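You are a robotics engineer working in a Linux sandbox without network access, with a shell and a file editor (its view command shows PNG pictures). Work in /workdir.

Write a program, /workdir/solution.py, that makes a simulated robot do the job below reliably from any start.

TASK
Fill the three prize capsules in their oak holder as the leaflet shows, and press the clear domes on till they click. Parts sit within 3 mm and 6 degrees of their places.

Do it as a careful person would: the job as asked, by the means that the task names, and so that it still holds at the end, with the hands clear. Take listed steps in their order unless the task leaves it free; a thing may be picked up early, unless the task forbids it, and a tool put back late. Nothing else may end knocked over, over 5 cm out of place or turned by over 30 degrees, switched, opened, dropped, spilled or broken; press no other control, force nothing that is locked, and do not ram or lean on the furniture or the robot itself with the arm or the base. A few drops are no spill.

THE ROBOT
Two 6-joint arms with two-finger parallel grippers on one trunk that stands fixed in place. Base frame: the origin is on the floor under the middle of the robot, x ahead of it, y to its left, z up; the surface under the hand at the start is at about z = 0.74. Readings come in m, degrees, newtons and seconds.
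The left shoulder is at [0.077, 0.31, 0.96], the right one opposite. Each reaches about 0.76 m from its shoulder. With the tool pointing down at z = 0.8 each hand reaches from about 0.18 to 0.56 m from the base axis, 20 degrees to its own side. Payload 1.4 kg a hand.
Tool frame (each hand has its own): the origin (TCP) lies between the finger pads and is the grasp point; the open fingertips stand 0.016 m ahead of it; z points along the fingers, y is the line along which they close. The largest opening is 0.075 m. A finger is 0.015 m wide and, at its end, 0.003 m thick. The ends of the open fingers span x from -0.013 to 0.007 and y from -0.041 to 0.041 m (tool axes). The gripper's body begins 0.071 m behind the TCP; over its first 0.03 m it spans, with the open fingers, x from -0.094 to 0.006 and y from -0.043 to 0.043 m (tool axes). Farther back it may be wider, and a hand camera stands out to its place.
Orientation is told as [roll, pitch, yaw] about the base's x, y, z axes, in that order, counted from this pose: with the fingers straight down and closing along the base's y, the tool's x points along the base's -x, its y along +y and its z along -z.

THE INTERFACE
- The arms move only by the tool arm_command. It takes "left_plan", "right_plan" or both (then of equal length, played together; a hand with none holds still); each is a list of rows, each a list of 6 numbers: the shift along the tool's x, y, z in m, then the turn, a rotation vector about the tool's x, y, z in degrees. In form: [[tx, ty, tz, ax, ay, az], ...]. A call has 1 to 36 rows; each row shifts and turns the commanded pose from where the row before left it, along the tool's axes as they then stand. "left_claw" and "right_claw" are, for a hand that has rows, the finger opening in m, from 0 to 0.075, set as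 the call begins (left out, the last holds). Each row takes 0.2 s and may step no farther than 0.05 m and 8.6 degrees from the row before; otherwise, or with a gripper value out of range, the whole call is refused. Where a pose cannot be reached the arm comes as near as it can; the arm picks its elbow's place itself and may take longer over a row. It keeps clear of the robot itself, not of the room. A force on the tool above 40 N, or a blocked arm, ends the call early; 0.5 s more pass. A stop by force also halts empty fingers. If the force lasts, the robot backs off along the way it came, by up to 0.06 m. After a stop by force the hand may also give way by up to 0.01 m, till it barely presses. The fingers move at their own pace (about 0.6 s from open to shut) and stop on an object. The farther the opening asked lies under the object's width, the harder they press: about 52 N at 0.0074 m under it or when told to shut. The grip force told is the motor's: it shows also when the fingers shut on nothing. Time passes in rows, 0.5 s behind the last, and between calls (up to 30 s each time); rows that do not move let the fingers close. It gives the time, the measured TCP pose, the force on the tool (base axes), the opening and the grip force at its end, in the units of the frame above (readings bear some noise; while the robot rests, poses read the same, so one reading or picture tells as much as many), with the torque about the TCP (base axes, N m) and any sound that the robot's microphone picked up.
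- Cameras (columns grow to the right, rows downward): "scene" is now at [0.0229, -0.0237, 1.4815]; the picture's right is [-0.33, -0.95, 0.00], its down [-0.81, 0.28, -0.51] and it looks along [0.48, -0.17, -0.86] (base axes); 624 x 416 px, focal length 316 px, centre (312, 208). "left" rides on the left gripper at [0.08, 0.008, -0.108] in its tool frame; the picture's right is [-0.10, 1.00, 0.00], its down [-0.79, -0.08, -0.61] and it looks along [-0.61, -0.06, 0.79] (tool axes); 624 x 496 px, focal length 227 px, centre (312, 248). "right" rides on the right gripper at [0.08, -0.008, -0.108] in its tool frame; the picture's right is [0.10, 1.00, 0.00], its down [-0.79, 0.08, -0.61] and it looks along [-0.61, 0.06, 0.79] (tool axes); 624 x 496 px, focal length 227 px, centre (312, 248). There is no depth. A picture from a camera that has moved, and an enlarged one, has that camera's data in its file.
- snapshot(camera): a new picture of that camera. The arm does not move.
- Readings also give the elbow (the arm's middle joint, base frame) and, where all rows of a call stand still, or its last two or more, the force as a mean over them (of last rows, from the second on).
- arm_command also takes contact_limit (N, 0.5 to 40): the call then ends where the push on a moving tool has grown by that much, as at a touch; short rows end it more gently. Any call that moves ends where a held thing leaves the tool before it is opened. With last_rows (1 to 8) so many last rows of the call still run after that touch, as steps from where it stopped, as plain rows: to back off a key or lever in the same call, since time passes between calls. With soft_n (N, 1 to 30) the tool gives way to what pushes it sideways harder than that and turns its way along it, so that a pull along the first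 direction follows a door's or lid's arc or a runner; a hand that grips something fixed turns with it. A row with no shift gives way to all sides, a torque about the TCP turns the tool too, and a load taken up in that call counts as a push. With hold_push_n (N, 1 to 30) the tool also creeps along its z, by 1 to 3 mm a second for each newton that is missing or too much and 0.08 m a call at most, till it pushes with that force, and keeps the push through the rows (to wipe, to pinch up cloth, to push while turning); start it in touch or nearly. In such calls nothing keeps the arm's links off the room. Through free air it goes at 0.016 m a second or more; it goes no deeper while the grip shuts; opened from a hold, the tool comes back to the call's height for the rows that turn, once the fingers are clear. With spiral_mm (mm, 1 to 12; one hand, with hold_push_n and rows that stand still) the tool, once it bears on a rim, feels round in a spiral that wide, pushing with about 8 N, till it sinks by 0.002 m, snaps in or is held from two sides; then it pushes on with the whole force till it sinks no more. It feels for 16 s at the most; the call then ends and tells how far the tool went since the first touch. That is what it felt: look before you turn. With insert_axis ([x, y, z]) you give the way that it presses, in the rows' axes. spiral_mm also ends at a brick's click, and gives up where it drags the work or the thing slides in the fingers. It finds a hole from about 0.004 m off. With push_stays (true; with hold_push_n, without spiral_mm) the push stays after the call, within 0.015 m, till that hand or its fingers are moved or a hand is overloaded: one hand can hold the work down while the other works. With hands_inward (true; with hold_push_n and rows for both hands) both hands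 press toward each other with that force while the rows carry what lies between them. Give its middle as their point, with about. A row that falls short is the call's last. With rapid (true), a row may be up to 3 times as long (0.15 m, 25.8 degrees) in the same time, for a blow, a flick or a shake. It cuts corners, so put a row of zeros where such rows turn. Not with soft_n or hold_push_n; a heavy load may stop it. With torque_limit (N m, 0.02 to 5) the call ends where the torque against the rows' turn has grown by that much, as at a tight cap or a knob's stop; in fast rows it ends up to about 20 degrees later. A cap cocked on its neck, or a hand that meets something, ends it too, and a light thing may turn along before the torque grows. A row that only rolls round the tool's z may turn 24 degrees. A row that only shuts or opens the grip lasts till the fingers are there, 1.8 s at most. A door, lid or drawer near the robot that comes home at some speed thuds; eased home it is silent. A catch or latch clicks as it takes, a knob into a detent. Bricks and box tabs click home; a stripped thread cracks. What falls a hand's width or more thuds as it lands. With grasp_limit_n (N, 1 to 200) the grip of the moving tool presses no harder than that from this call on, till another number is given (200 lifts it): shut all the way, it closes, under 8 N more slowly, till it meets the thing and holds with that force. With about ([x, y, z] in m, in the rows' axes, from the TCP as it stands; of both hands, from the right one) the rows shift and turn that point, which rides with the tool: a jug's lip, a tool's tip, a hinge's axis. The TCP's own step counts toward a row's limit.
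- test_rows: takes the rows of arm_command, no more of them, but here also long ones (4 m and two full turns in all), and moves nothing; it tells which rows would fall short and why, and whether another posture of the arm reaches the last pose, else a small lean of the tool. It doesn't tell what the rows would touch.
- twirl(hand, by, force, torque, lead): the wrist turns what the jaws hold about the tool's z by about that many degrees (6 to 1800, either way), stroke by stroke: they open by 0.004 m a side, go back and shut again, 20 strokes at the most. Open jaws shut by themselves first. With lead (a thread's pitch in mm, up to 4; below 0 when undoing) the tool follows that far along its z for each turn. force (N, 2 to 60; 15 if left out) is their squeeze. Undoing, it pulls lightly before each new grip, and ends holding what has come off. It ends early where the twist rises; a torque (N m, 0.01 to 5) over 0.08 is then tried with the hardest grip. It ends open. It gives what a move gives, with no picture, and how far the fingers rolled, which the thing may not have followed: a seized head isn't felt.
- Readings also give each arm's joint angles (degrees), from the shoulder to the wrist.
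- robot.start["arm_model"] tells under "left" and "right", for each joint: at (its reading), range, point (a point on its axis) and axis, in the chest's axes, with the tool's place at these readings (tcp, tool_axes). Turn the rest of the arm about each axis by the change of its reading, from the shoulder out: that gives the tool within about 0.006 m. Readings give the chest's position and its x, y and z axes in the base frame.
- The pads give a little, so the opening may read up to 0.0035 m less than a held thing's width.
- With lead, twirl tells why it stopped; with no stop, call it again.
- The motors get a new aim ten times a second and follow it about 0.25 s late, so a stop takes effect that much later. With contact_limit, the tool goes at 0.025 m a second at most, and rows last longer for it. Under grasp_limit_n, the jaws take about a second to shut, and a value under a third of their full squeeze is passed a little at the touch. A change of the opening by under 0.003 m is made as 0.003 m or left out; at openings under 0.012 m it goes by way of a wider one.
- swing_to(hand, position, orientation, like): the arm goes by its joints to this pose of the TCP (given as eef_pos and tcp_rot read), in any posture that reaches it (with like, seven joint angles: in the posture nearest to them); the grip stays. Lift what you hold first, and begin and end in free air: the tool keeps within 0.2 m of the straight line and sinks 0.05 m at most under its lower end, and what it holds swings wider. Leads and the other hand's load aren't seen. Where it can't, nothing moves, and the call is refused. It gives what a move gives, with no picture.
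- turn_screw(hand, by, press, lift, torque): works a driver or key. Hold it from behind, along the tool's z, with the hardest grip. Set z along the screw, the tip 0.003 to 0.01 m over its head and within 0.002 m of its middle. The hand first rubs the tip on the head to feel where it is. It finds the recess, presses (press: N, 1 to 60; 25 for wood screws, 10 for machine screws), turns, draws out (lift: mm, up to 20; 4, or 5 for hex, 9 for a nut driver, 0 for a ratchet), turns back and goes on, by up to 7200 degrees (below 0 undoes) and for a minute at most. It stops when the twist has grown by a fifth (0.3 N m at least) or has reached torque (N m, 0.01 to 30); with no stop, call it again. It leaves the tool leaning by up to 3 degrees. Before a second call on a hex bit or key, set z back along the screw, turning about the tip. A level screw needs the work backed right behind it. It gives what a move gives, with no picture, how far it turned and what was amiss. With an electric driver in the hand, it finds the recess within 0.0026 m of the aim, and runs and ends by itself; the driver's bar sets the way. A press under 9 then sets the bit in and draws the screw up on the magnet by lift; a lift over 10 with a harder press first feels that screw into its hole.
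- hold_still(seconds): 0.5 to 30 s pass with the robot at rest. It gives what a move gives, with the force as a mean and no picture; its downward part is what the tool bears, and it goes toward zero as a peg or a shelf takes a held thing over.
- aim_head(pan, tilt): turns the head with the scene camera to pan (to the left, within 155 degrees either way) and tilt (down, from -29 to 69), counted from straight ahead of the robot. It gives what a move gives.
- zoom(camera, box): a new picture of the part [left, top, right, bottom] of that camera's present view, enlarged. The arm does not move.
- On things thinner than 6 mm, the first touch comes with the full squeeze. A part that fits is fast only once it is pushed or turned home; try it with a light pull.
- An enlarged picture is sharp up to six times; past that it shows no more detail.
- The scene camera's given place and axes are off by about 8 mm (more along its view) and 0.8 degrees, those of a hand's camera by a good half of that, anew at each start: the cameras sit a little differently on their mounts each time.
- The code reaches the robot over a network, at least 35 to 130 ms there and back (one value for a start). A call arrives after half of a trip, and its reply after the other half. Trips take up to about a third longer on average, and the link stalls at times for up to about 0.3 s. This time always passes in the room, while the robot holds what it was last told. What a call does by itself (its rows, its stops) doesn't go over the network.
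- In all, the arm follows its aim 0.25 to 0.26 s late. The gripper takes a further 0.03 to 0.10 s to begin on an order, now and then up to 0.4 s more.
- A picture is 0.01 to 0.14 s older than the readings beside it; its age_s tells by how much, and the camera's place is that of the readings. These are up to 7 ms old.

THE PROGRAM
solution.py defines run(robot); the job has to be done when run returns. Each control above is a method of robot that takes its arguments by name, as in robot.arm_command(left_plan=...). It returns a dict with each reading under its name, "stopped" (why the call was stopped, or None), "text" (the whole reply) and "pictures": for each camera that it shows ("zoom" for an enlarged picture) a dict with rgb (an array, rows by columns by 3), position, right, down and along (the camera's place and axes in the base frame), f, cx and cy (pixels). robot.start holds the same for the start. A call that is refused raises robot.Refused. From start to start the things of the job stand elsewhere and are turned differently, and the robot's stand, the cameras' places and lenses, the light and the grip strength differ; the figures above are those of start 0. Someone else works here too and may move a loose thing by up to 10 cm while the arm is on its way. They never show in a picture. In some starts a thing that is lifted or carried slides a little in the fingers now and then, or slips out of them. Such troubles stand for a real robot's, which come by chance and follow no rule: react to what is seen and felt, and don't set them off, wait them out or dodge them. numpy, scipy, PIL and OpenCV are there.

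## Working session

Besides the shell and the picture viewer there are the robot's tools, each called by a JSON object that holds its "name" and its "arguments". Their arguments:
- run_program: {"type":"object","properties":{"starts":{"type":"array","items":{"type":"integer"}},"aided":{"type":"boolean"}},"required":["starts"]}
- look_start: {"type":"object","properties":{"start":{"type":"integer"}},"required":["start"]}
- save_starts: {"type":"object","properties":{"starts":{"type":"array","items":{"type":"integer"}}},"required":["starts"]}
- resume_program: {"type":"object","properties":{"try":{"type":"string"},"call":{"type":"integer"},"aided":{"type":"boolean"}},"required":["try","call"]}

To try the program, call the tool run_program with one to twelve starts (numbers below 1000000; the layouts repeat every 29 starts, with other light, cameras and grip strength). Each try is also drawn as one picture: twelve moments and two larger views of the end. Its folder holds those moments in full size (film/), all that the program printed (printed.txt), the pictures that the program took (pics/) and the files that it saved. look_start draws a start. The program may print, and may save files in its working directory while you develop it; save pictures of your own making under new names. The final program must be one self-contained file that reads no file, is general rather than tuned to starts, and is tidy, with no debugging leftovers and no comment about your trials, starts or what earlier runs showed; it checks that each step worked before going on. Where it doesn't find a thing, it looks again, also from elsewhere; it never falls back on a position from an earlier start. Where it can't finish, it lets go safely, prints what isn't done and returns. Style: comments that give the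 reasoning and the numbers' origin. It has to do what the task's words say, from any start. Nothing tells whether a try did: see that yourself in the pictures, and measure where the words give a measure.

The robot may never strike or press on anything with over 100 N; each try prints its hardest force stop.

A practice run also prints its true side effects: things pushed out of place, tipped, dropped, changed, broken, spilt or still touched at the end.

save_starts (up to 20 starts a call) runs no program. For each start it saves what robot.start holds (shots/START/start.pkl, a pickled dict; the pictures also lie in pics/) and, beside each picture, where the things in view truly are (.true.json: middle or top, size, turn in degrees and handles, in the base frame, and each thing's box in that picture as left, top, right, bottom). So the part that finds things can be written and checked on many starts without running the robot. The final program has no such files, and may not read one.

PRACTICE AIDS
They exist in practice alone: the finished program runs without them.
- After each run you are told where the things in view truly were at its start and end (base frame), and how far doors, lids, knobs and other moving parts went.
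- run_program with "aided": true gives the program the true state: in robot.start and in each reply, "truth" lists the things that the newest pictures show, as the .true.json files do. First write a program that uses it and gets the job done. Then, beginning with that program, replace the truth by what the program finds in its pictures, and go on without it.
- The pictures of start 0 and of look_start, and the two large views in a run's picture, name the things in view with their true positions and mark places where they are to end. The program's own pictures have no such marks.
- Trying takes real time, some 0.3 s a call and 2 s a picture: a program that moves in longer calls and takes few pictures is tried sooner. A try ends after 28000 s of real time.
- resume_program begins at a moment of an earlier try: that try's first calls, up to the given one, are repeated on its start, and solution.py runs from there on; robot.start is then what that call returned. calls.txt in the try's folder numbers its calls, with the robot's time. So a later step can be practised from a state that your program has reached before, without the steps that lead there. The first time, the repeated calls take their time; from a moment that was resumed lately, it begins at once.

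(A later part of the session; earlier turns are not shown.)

View /workdir/runs/070_start137/film.png

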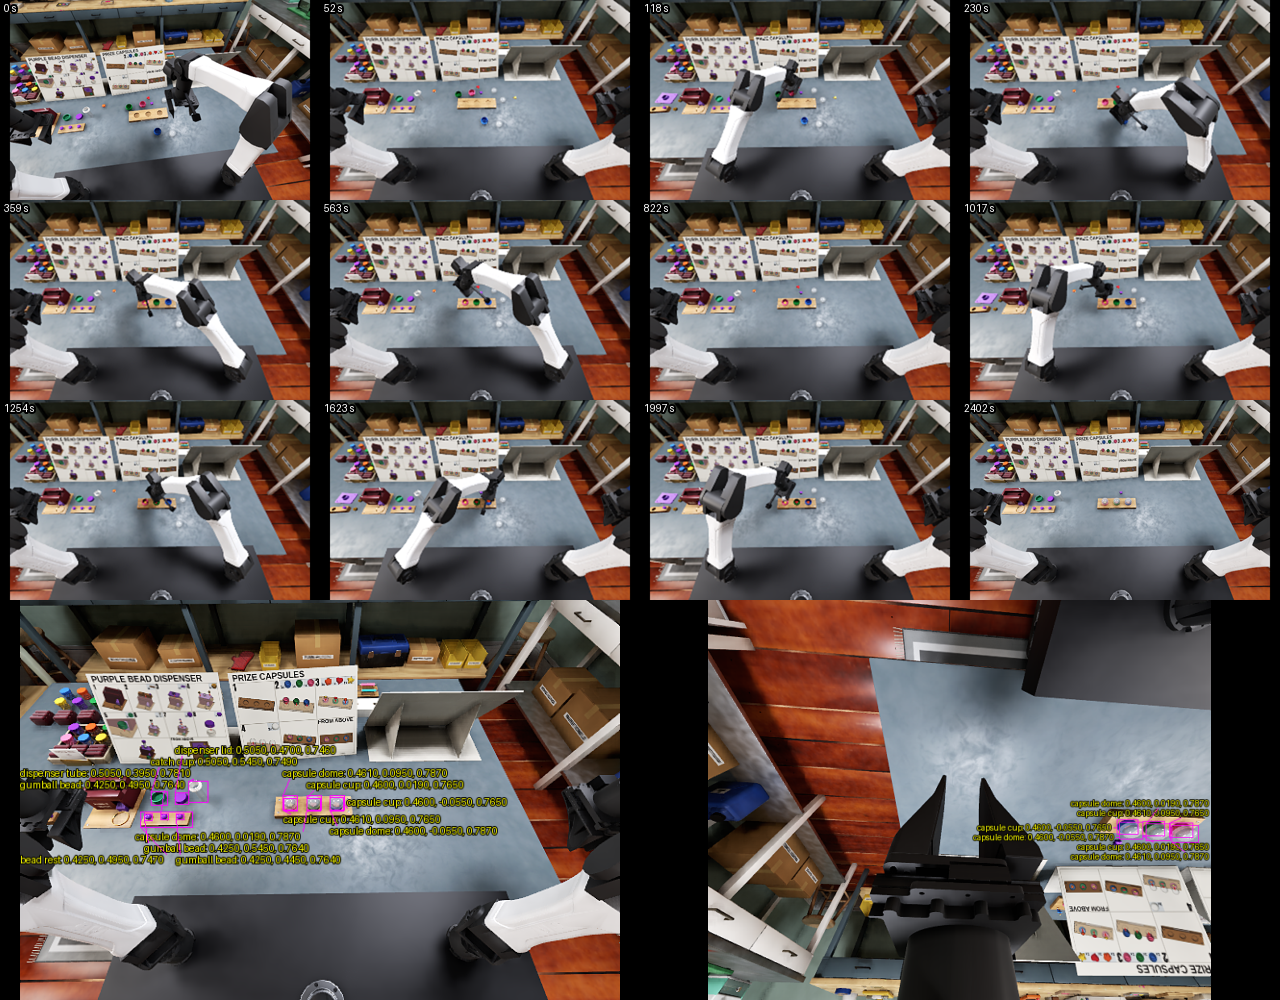

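```bash
cd /workdir && cat src/g_job.py
```

```text
# ---------------------------------------------------------------- handling

def level(where):
    return upright(where[:3, 3], yaw_of(where))


def sight(view, shape, where, reach, height=1.5, tilt=0.5):
    """Fit a thing that is expected within reach of this pose; height and tilt are in doubt by so much."""
    turns = (-8, 0, 8) if shape in CHARMS.values() else (0,)
    guesses = variants(where, (-1.5 * height, 0, 1.5 * height), turns)
    return hunt(view, shape, guesses, spread(reach / MM, height, tilt, max(turns) + 0.1), reach, 1 * MM)


def sight_on_side(view, shape, where):
    """Fit a charm that stands on its edge, or a cup that lies on the edges of its foot and its band."""
    tilt, spins = (90, range(0, 360 // shape.folds, 24)) if shape in CHARMS.values() else (72, [0])
    guesses = []
    for angles in product(spins, [tilt], range(0, 360, 20)):
        axes = Rotation.from_euler("zyz", angles, degrees=True).as_matrix()
        points = shape.points @ axes.T
        guesses.append(pose(where[:3, 3] - [*points.mean(0)[:2], points[:, 2].min()], axes))
    return hunt(view, shape, guesses, spread(14, 1.5, 6, 10), 16 * MM, 2 * MM)


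def in_hand(arm, shape, hold, view):
    """The tool's pose in the axes of the part that it holds, which may have slid since the grasp.

    The fit is made in axes whose y is the fingers' line: flat pads fix the part along that line
    and leave it free to slide and to swivel round it.
    """
    facing = upright([0, 0, 0], heading_of(hold))
    frame = arm.tool @ inverse(hold) @ facing
    view = view.seen_from(frame)
    charm = shape in CHARMS.values()
    guesses = variants(inverse(facing), (-6, -3, 0, 3, 6), (-8, 0, 8) if charm else (0,))
    sigma = np.repeat([MM, DEG], 3) * ([3, 1, 3, 1, 2, 4] if charm else [4, 0.4, 4, 1, 6, 0.1])
    found = None
    for swivel in (0, -10, 10):  # a swivel looks much like a shift, so it is believed only if it fits clearly better
        swivelled = [nudged(guess, [0, 0, 0, 0, swivel * DEG, 0]) for guess in guesses]
        other = hunt(view, shape.lifted if shape is DOME else shape, swivelled, sigma, 6 * MM, 1 * MM)
        if found is None or other.support > found.support + 0.06:
            found = other
        if found.support > 0.9:
            break
    if found.support < (0.3 if shape.clear else 0.45):  # before a light ground, a dome's edges are faint
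        raise Trouble("the %s isn't in the hand as it should be" % shape.name)
    return inverse(frame @ found.where) @ arm.tool


def in_mouth(view, seat):
    """Pixels all over the mouth of the cup in this hole."""
    return view.project(apply(seat, np.vstack([ring(radius * MM, CUP_HEIGHT) for radius in (5, 9, 12, 15)])))[None]


def check_grip(arm, shape, hold):
    """The pads give, so the opening may read up to 3.5 mm less than the part's width."""
    if not -4.5 * MM < arm.width - width_across(shape, np.array([heading_of(hold)]))[0] < 3 * MM:
        raise Trouble("the fingers are %.0f mm apart, which isn't the %s" % (arm.width / MM, shape.name))


def lowest_tip(tool):
    return apply(tool, finger(1, 0)[0])[:, 2].min()


def lower(arm, tool, ready, across, floor=TABLE):
    """Down to the pose, lined up to within across at the height ready above it; False if blocked.

    The fingertips stay above the floor, even if a part that sits high in them has to fall a little.
    """
    above = shifted(tool, UP * ready)
    tool = shifted(tool, UP * max(floor + 2 * MM - lowest_tip(tool), 0))
    arm.line(above, pace=8 * MM)
    if arm.settle(above, across, 2 * MM):
        arm.line(shifted(tool, UP * 6 * MM), pace=5 * MM)  # in one go the soft wrist would dip too far
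        if arm.settle(tool, 1.5 * MM, 1.2 * MM) or np.linalg.norm(gap(arm.tool, tool)[:3]) < 4.5 * MM:
            return True  # a touch so late is the ground's
    arm.blocked.append(tool)
    return False


def release(arm, opening):
    arm.open(opening)
    arm.line(shifted(arm.tool, UP * HOVER), pace=10 * MM)


# ---------------------------------------------------------------- the job

class Job:
    """Every step looks first and acts on what it sees, so it can be repeated till it is done."""

    TRIES = 15
    DIRECT = 5  # a plan that costs more is worth a stop on the way, to change grip or hands

    def __init__(self, robot):
        self.robot, self.head = robot, Head(robot)
        self.arms = [Arm(robot, side) for side in ("left", "right")]
        self.fitted, self.misses, self.faults = [], [], []
        self.room, self.attempt = None, 0

    # ---- looking

    def park(self, but=None):
        for arm in self.arms:
            if arm is not but:
                arm.park()

    def face_holder(self):
        self.park()
        if not any(self.head.aim(pan, tilt) for pan, tilt in ((0, 58), (0, 52), (12, 60), (-12, 60))):
            raise Trouble("the holder doesn't show")
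        return True

    def doubted(self):
        """What the head has taken for a part twice over where the hand then saw none."""
        return [first for first, second in combinations(self.misses, 2)
                if first.shape is second.shape and apart(first.where, second.where) < 8 * MM]

    def survey(self, near=0.24, far=0.73):
        self.park()
        view = self.head.panorama(near, far)
        self.room = Room(view, self.head.holder, things_in(view, self.head.holder, self.fitted, self.doubted()))

    def loose(self, shape=None):
        return [thing for thing in self.room.things[len(self.fitted):]
                if thing.shape in GRIPS and shape in (None, thing.shape)]

    def find(self, shape):
        """The loose parts of this kind; if the head shows none, it looks wider, and then the hands do."""
        self.survey()
        if not self.loose(shape):
            self.survey(0.12, 0.8)
        for arm in self.arms:
            for tool in arm.viewpoints(self.room.holder, 2):
                if not self.loose(shape):
                    self.park(but=arm)
                    arm.sweep(tool, claw=0.075)
                    view = arm.look(apply(arm.camera, [[-2, -2, 1], [2, 2, 1]]))
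                    self.room.things = things_in(view, self.room.holder, self.room.things, self.doubted())
        if not self.loose(shape):
            raise Trouble("no %s shows" % shape.name)
        self.park()
        return [self.close_up(thing) for thing in self.loose(shape)]

    def close_up(self, thing):
        """A charm as the head's sharpest picture shows it, with its loop; other parts as they are."""
        shape, where = thing
        if shape not in CHARMS.values():
            return thing
        view = self.head.look(around(shape, where, 20 * MM)).behind(self.room.without(where).pieces())
        guesses = variants(where, yaws=np.arange(0, 360 / shape.folds, 12))
        where = level(hunt(view, shape, guesses, spread(5, 0.3, 0.3, 15), 5 * MM, 1 * MM).where)
        ways = ways_round(shape, where)
        return Thing(shape, ways[loop_signs(view, shape, ways).argmax()])

    def see_holder(self, arm, load=()):
        """Where the holder is for this arm just now, backlash and all; it also betters the calibration."""
        holder = self.room.holder
        view = arm.look(around(HOLDER, holder, 5 * MM), self.room.pieces()[1:] + list(load), still=True)
        sigma = spread(3, 2, 0.5, 0.7)
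        # Where an end face is lit like the top, a search is lured to its lower edge; a plain fit isn't.
        found = max(hunt(view, HOLDER, variants(holder, (-2, 0, 2)), sigma, 4 * MM, 1 * MM),
                    fit(view, HOLDER, holder, sigma, 2 * MM), key=lambda option: option.support)
        if found.support < 0.75:
            return holder
        seen = inverse(view.camera) @ found.where
        arm.learn(view, found, holder)
        return arm.camera @ seen

    # ---- taking and putting

    def hover(self, arm, tool, opening, thing):
        """Bring the empty hand over this pose; gives where its camera shows the thing from there."""
        shape, where = thing
        self.park(but=arm)
        travel(arm, self.room, shifted(tool, UP * HOVER), opening)
        if self.in_hole(where) or where[2, 3] > TABLE + HOLDER_HEIGHT + 5 * MM:  # or on a cup
            arm.rest()
            return level(self.see_holder(arm) @ inverse(self.room.holder) @ where)
        on_holder = where[2, 3] > TABLE + 5 * MM  # then the holder, the room's first piece, hides nothing
        view = arm.look(around(shape, where, 16 * MM), self.room.without(where).pieces()[int(on_holder):])
        if visible_edges(view, shape, where)[-1] < 0.25:
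            return where  # what hides it is the holder, and near that the head is right within a millimetre
        found = sight(view, showing(shape, where), where, 14 * MM)
        if found.support < 0.75 and self.set_right(view, thing, max(found.support + 0.1, 0.55)):
            raise Trouble("the %s had to be set upright" % shape.name)
        if found.support < 0.5:
            self.misses.append(thing)
            raise Trouble("the %s isn't where the head saw it" % shape.name)
        return level(found.where)

    def in_hole(self, where):
        return any(apart(where, seat) < 3 * MM for seat in seats(self.room.holder))

    def reach_for(self, thing, plan):
        return self.hover(plan.arm, thing.where @ plan.hold, plan.opening, thing)

    def grip(self, shape, where, plan, force):
        arm, tool = plan.arm, where @ plan.hold
        if not lower(arm, tool, shape.height - GRIPS[shape].tip + 3 * MM, 1.5 * MM):
            raise Trouble("something is in the fingers' way at the %s" % shape.name)
        if self.in_hole(where):  # shut off its middle, the fingers would roll the cup along the hole's wall
            arm.settle(tool, 0.5 * MM, 2 * MM)
        arm.close(force)
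        check_grip(arm, shape, plan.hold)

    def carry(self, thing, plan, put):
        """Take the thing and have it put; if that fails with the thing in hand, it goes back on the table."""
        shape, arm = thing.shape, plan.arm
        self.grip(shape, self.reach_for(thing, plan), plan, GRIPS[shape].force)
        self.room = self.room.without(thing.where, below=False)
        try:
            arm.line(shifted(arm.tool, UP * HOVER), pace=10 * MM)
            put(shape, plan)
        except Exception:
            arm.note(self.robot.hold_still(seconds=1))
            if arm.holding:
                self.put_back(shape, plan)
            raise

    def bring(self, shape, plan, rise=HOVER):
        """Carry the held part to just above its goal; gives the hold as it is now."""
        arm = plan.arm
        load = apply(inverse(plan.hold), shape.points[::7])
        travel(arm, self.room, shifted(plan.goal @ plan.hold, UP * rise), arm.width, load)
        check_grip(arm, shape, plan.hold)
        return self.held(arm, shape, plan.hold)

    def held(self, arm, shape, hold):
        return in_hand(arm, shape, hold, arm.look(around(shape, arm.tool @ inverse(hold), 10 * MM)))

    def set_down(self, shape, plan, careful=True):
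        arm = plan.arm
        try:
            hold = self.bring(shape, plan)
        except Trouble:
            if careful:
                raise
            hold = plan.hold
        lower(arm, plan.goal @ hold, 8 * MM, 3 * MM)
        release(arm, plan.opening)

    def put_back(self, shape, plan):
        spot = free_spot([plan.arm], self.room)
        facing = plan.arm.chain.azimuth(spot) - heading_of(plan.hold)
        self.set_down(shape, plan._replace(goal=upright(spot[:3, 3], facing)), careful=False)

    def set_right(self, view, thing, support):
        """A part may have fallen on its side or its head, which only a hand's view tells; gives whether it had."""
        shape, where = thing
        if shape in (*CUPS.values(), *CHARMS.values()):
            found = sight_on_side(view, shape, where)
            if found.support > max(support, 0.7):
                self.tip_over(Thing(shape, found.where), self.room.without(where))
                return True
        if shape in UPTURNED:
            found = sight(view, UPTURNED[shape], where, 14 * MM)
            if found.support > support:
                fallen = Thing(UPTURNED[shape], level(found.where))
                self.carry(fallen, best_plan(self.arms, self.room, fallen, fallen.where), self.hand_over)
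                return True
        return False

    def tip_over(self, thing, room):
        """Pushed, a part on its side only slides; it tips when its foot's upper edge is pressed and drawn."""
        shape, where = thing
        way = where[:3, 2] * [-1, -1, 0] / np.linalg.norm(where[:2, 2])  # from its top toward its foot
        points = apply(where, shape.points)
        edge = points[(points @ (UP + 0.8 * way)).argmax()]
        arm, tool = easiest_pose(self.arms, room, edge + (3 * UP - 2 * way) * MM, TIP, (24, 28, 32), 0)
        self.park(but=arm)
        travel(arm, self.room, shifted(tool, UP * HOVER), 0)
        lower(arm, tool, 14 * MM, 1 * MM)
        arm.rub(way * 1.2 * shape.radius)

    def hand_over(self, upturned, plan):
        """One wrist can't turn a part over at the table, so the other hand takes it by its other end."""
        giver, taker, shape = plan.arm, self.arms[plan.arm is self.arms[0]], upturned.upright
        where, hold = meeting_poses(giver, FLIP @ plan.hold, taker, shape)
        giver.sweep(where @ FLIP @ plan.hold, pace=25 * MM)
        taker.sweep(where @ shifted(hold, UP * 2 * HOVER), claw=plan.opening)
        taker.line(where @ shifted(hold, UP * HOVER))
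        view = taker.look(around(shape, where, 25 * MM)).seen_from(where)
        found = sight(view, shape, np.eye(4), 20 * MM, height=6, tilt=2)  # the arms aren't calibrated up here
        steps = [where @ level(found.where) @ shifted(hold, UP * rise * MM) for rise in (30, 20, 10, 0)]
        if found.support > 0.4 and all(taker.settle(tool, 2 * MM, 2 * MM) for tool in steps):
            taker.close(GRIPS[shape].force)
        empty, end = (giver, -1) if taker.holding else (taker, 1)
        empty.open(plan.opening)
        empty.line(shifted(empty.tool, where[:3, 2] * end * 2 * HOVER))
        empty.park()
        if not taker.holding:
            raise Trouble("the %s hand doesn't get hold of the %s" % (taker.side, shape.name))
        self.put_back(shape, plan._replace(arm=taker, hold=hold))

    def relay(self, thing, goal):
        """The plan that takes the thing to a free spot, and the dearer of the two legs' costs."""
        others = self.room.without(thing.where)
        spot = free_spot(self.arms, others)
        first = best_plan(self.arms, self.room, thing, spot)
        second = best_plan(self.arms, others, Thing(thing.shape, first.goal), goal)
        return first, max(first.cost, second.cost)

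    def is_wedged(self, thing, plan):
        """Whether it is a charm so near something that no finger fits well between."""
        near = self.room.without(thing.where).clearance(apply(thing.where, UP * 6 * MM))
< truncated lines 306-347 >
...would shield

    def calibrate(self, arm):
        self.survey()
        arm.calibrate(self.room)
        return True

    def clear_shielded(self):
        self.survey()
        spot = free_spot(self.arms, self.room)
        for thing in map(self.close_up, self.loose()):
            done = [(CUPS["pink"], 0), (DOME, CUP_SHOULDER)][:1 + (thing.shape is DOME)]
            later = self.room.having(self.room.things + [Thing(shape, shifted(seat, UP * rise))
                                                         for seat in seats(self.room.holder) for shape, rise in done])
            now, then = (best_plan(self.arms, room, thing, spot) for room in (self.room, later))
            if then.cost > max(self.DIRECT, now.cost + 2) or self.is_wedged(thing, now):
                self.move_aside(thing, now)
                return False
        return True

    # ---- step 1: the cups

    def fit_cup(self, cup, seat):
        self.forget(cup)
        if not self.in_place(cup.seated, seat):
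            if not (self.deliver(self.find(cup), seat, self.put_cup) and self.in_place(cup.seated, seat)):
                return False
        self.fitted.append(Thing(cup, seat))
        return True

    def forget(self, shape):
        self.fitted = [thing for thing in self.fitted if thing.shape is not shape]

    def in_place(self, shape, where):
        """Whether the head shows the thing right there; a cup on its hole's rim would look 5 mm off."""
        self.park()
        view = self.head.look(around(shape, where, 20 * MM))
        found = sight(view, shape, where, 6 * MM, height=0.2)
        coloured = search(view, shape, found.where, 0, 1 * MM)[0] > 0.35
        return found.support > 0.6 and apart(found.where, where) < 2 * MM and coloured

    def put_cup(self, cup, plan):
        arm, holder = plan.arm, self.room.holder
        hold = self.bring(cup, plan, HOLE_DEPTH + 30 * MM)
        self.see_holder(arm, placed(cup, arm.tool @ inverse(hold)))
        # The hole has 1 mm of play. A camera errs most along its line of sight, so a cup that
        # stops on the rim is aimed off that way first, and then across.
        for aside in np.array([[0, 0, 0], [-1, 0, 0], [1, 0, 0], [0, -1, 0], [0, 1, 0]]) * 1.2 * MM:
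            view = self.look_at_both(arm, cup, hold, plan.goal)
            hold = in_hand(arm, cup, plan.hold, view)
            found = sight(view.behind(view.blockers + self.room.pieces()[1:] + placed(cup, arm.tool @ inverse(hold))),
                          HOLDER, holder, 4 * MM)
            if found.support < 0.5:
                raise Trouble("the %s's hole doesn't show" % cup.name)
            tool = shifted(plan.goal, gap(plan.goal, found.where @ inverse(holder) @ plan.goal)[:3]) @ hold
            tool = shifted(tool, turn(UP * heading_of(tool)) @ aside)
            if lower(arm, tool, HOLE_DEPTH + 3 * MM, 0.6 * MM, TABLE + HOLDER_HEIGHT):
                return release(arm, plan.opening - 4 * MM)
            arm.line(shifted(tool, UP * (HOLE_DEPTH + 30 * MM)))
        raise Trouble("the %s doesn't go into its hole" % cup.name)

    def look_at_both(self, arm, shape, hold, goal):
        """One picture of the held part and its goal, so that the arm's errors drop out between them."""
        both = arm.tool @ inverse(hold), shifted(goal, -UP * 6 * MM)
        return arm.look(np.vstack([around(shape, where, 4 * MM) for where in both]))

    # ---- step 2: the charms

    def fit_charm(self, charm, cup, seat):
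        """Fingers that fit round a charm don't fit into the cup, so it is let go in the mouth.

        It may bounce. Its place is then put right with a fingertip, its turn by turning the cup.
        """
        self.forget(charm)
        if not self.fit_cup(cup, seat):
            return False
        if not self.filled(charm, seat):
            self.deliver(self.find(charm), shifted(seat, UP * CUP_HEIGHT), self.put_charm)
            return False
        self.survey()
        aim, slid = np.zeros(3), False
        for attempt in range(14):
            # Most of the task's 3 mm and 6 degrees is kept back: the cup has 1 mm of play in its
            # hole, and the dome's click may jolt the charm by as much, and by 3 degrees.
            near, straight = (0.8 + 0.07 * attempt) * MM, (2 + 0.1 * attempt) * DEG
            way, where = self.way_home(self.top_view(seat), charm, seat, range(360 // charm.folds))
            angle = wrap(yaw_of(seat) - yaw_of(where))
            if np.linalg.norm(way) < near and abs(angle) < straight:
                # A charm that leans on the wall may look well placed from one side, but not from two.
                way, where = self.way_home(self.mouth_view(seat), charm, seat, [-angle / DEG])
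                if np.linalg.norm(way) < near + 0.7 * MM:
                    self.fitted.append(Thing(charm, where))
                    return True
            if np.linalg.norm(way) < near:
                self.turn_cup(seat, angle)
            else:  # part of a slide's miss comes again, so the next aims off by a third of it
                aim = (aim + way / 3) * slid
                slid = self.slide(Thing(charm, where), way + aim, Thing(cup, seat))
        return False

    def way_home(self, view, charm, seat, yaws):
        """The level shift from the charm to the middle of its cup, and its pose."""
        cup = Thing(self.cup_at(seat), self.see_cup(view, seat))
        where = charm_in(view, charm, cup, yaws)
        return gap(where, cup.where)[:3] * [1, 1, 0], where

    def mouth_view(self, seat):
        self.park()
        return self.head.look(around(CUPS["pink"], seat, 10 * MM))

    def top_view(self, seat):
        """A hand's view into the cup from nearly straight above, squared up by the holder."""
        sight_line = self.arms[0].mount[:3, 3] * [1, 0, 1] + UP * 0.16
        arm, tool = easiest_pose(self.arms, self.room, seat[:3, 3] + UP * 10 * MM, sight_line, (4, 8, 12, 16), 0.03)
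        self.park(but=arm)
        travel(arm, self.room, tool, 0.03)
        arm.rest()
        holder = self.see_holder(arm)
        view = arm.look(around(CUPS["pink"], seat, 8 * MM), still=True)
        view.camera = self.room.holder @ inverse(holder) @ view.camera
        return view

    def filled(self, charm, seat):
        """Seen from the head, a charm fills up to a third of the mouth, but the near wall may hide most of it."""
        view = self.mouth_view(seat)
        return sample(view.likeness(charm), in_mouth(view, seat)).mean() > 0.015

    def cup_at(self, seat):
        return next(shape for shape, where in self.fitted if shape in CUPS.values() and apart(where, seat) < 5 * MM)

    def see_cup(self, view, goal, load=()):
        """The pose of the cup under the goal, as this view of the hand's has it."""
        seat = upright([*goal[:2, 3], TABLE + SEAT], yaw_of(self.room.holder))
        cup = self.cup_at(seat).seated
        found = sight(view.behind(view.blockers + list(load)), cup, seat, 4 * MM, height=0.7)
        if found.support < 0.5:
            raise Trouble("the %s doesn't show in its hole" % cup.name)
        return found.where

    def put_charm(self, charm, plan):
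        arm = plan.arm
        hold = self.bring(charm, plan, rise=20 * MM)
        self.see_holder(arm, placed(charm, arm.tool @ inverse(hold)))
        hold, goal = self.line_up(charm, plan, hold, 6 * MM)
        # The fingertips stay just above the rim: opened in the mouth, they would wedge and lift the cup.
        tool = goal @ hold
        tool = shifted(tool, UP * (goal[2, 3] + 1.5 * MM - lowest_tip(tool)))
        arm.line(tool, pace=4 * MM)
        if not arm.settle(tool, 0.5 * MM, 1.2 * MM):
            raise Trouble("the %s doesn't get over its cup" % charm.name)
        release(arm, arm.width + 4 * MM)

    def line_up(self, shape, plan, hold, rise):
        """Hold the part this far above its goal on a cup; gives hold and goal as they show from there."""
        arm = plan.arm
        near = shifted(plan.goal @ hold, UP * rise)
        arm.line(near, pace=8 * MM)
        arm.settle(near, 1.5 * MM, 2 * MM)
        view = self.look_at_both(arm, shape, hold, plan.goal)
        hold = in_hand(arm, shape, plan.hold, view)
        cup = self.see_cup(view, plan.goal, [] if shape.clear else placed(shape, arm.tool @ inverse(hold)))
        return hold, upright(cup[:3, 3] + UP * (plan.goal[2, 3] - TABLE - SEAT), yaw_of(plan.goal))

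    def turn_cup(self, seat, angle):
        cup = self.cup_at(seat)
        plan, angle = turning_plan(self.arms, self.room, Thing(cup, seat), angle)
        arm = plan.arm
        where = self.reach_for(Thing(cup, seat), plan)
        self.grip(cup, where, plan, 12)
        hold = inverse(where) @ arm.tool
        for share in np.linspace(0, 1, int(abs(angle) / (12 * DEG)) + 2)[1:]:
            arm.line(where @ upright([0, 0, 0], angle * share) @ hold)
        release(arm, plan.opening)

    # ---- step 3: the domes

    def fit_dome(self, charm, cup, seat):
        """Coming down, a dome may catch on the rim or jolt the charm, so both are checked before it is pressed."""
        goal = shifted(seat, UP * CUP_SHOULDER)
        if not self.covered(seat):
            self.forget_click()
            if self.still_home(charm, seat) or self.fit_charm(charm, cup, seat):
                self.deliver(self.find(DOME), goal, self.put_dome)
            return False
        self.survey()
        seated = apart(sight(self.mouth_view(seat), DOME, goal, 20 * MM, height=0.2).where, goal) < 2.7 * MM
        self.room.things.append(Thing(DOME, goal))
        view = self.top_view(seat)
        off, angle = self.charm_off(view, charm, seat, veiled=True)
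        if not any(arm.clicked for arm in self.arms):
            # The charm is hard to see now, so it mustn't hold up the dome till no tries are left.
            if seated and (off < (2.3 + 0.1 * self.attempt) * MM or self.attempt > self.TRIES / 2):
                self.press_dome(Thing(DOME, goal))
            else:
                dome = self.room.things[-1] = Thing(DOME, goal if seated else dome_in(view, goal))
                self.carry(dome, best_plan(self.arms, self.room, dome, free_spot(self.arms, self.room)), self.set_down)
        elif abs(angle) > (3 + 0.2 * self.attempt) * DEG and off < 4 * MM:  # the shut capsule can still be turned
            self.turn_cup(seat, angle)
        else:
            if off > 3 * MM:
                self.faults.append("the %s shows %.1f mm off its place" % (charm.name, off / MM))
            self.forget_click()
            self.fitted.append(Thing(DOME, goal))
            return True
        return False

    def forget_click(self):
        for arm in self.arms:
            arm.clicked = False

    def covered(self, seat):
        """A dome is milky: it takes the chroma in the mouth from about 0.6 down to 0.1."""
        view = self.mouth_view(seat)
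        return np.median(sample(view.chroma, in_mouth(view, seat))) < 0.33

    def charm_off(self, view, charm, seat, veiled=False):
        """How far a fitted charm has strayed, and the turn back; its loop needn't show for that."""
        where = charm_in(view, charm, Thing(self.cup_at(seat), seat), range(-30, 31), veiled)
        return apart(where, seat), wrap((yaw_of(seat) - yaw_of(where)) * charm.folds) / charm.folds

    def still_home(self, charm, seat):
        if not self.filled(charm, seat):
            return False
        off, angle = self.charm_off(self.mouth_view(seat), charm, seat)
        return off < 2.2 * MM and abs(angle) < 4.5 * DEG

    def put_dome(self, dome, plan):
        hold = self.bring(dome, plan)
        self.see_holder(plan.arm, placed(dome, plan.arm.tool @ inverse(hold)))
        self.drop_dome(plan, hold, 14 * MM)

    def drop_dome(self, plan, hold, rise):
        """Held, a dome jams on the spigot's edge; let go just above it, it slides on by itself."""
        arm = plan.arm
        hold, goal = self.line_up(DOME, plan, hold, rise)
        tool = shifted(goal @ hold, UP * 8.5 * MM)
        arm.line(tool, pace=4 * MM)
        if not arm.settle(tool, 0.4 * MM, 1.2 * MM):
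            raise Trouble("the dome doesn't get over its cup")
        release(arm, plan.opening - 4 * MM)

    def press_dome(self, dome):
        """Push fits go home under 6 to 30 N; the grip has to be firm enough to pass that on."""
        plan = best_plan(self.arms, self.room, dome, dome.where)._replace(goal=dome.where)
        where = self.reach_for(dome, plan)
        self.grip(DOME, shifted(where, UP * 2 * MM), plan, 40)
        plan.arm.press(where[:3, 3], (6, 12, 16, 19, 22, 25, 28, 32))
        if plan.arm.clicked:
            release(plan.arm, plan.opening)
        else:  # it sits askew: up and on again, but by less than the hole's depth, as the cup may come along
            self.drop_dome(plan, plan.hold, 8 * MM)

    # ---- all steps

    def steps(self):
        """The steps in the leaflet's order, as (what it brings about, method, arguments)."""
        yield "the holder found", self.face_holder, ()
        for arm in self.arms:
            yield "the %s arm calibrated" % arm.side, self.calibrate, (arm,)
        yield "all parts within reach", self.clear_shielded, ()
        places = list(zip(LEAFLET, seats(self.head.holder)))
        for (colour, _), seat in places:
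            yield "the %s cup in its hole" % colour, self.fit_cup, (CUPS[colour], seat)
        for (colour, charm), seat in places:
            yield "the %s in the %s cup" % (charm, colour), self.fit_charm, (CHARMS[charm], CUPS[colour], seat)
        for (colour, charm), seat in places:
            yield "a dome clicked on the %s cup" % colour, self.fit_dome, (CHARMS[charm], CUPS[colour], seat)

    def achieve(self, step, arguments=()):
        """Repeat the step till it tells that its aim is met; gives whether it did."""
        for arm in self.arms:
            arm.blocked = []
        for attempt in range(self.TRIES):
            self.attempt = attempt
            try:
                self.let_go()
                if step(*arguments):
                    return True
            except Exception as trouble:  # a refused call, or a fit that breaks down, is met the same way
                print("Trying again:", trouble)
        return False

    def let_go(self):
        """Whatever the fingers are still shut on stands on something, as carry() puts a part back first."""
        for arm in self.arms:
            if arm.holding:
                arm.open(arm.width + 10 * MM)

    def withdraw(self):
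        self.park()
        return True


def run(robot):
    job = Job(robot)
    for aim, step, arguments in job.steps():
        if not job.achieve(step, arguments):
            job.faults.append(aim + ", and what comes after it")
            break
    if not job.achieve(job.withdraw):
        job.faults.append("the hands clear")
    print("Not done: %s." % "; ".join(job.faults) if job.faults else "Done: three capsules filled and clicked shut.")
```

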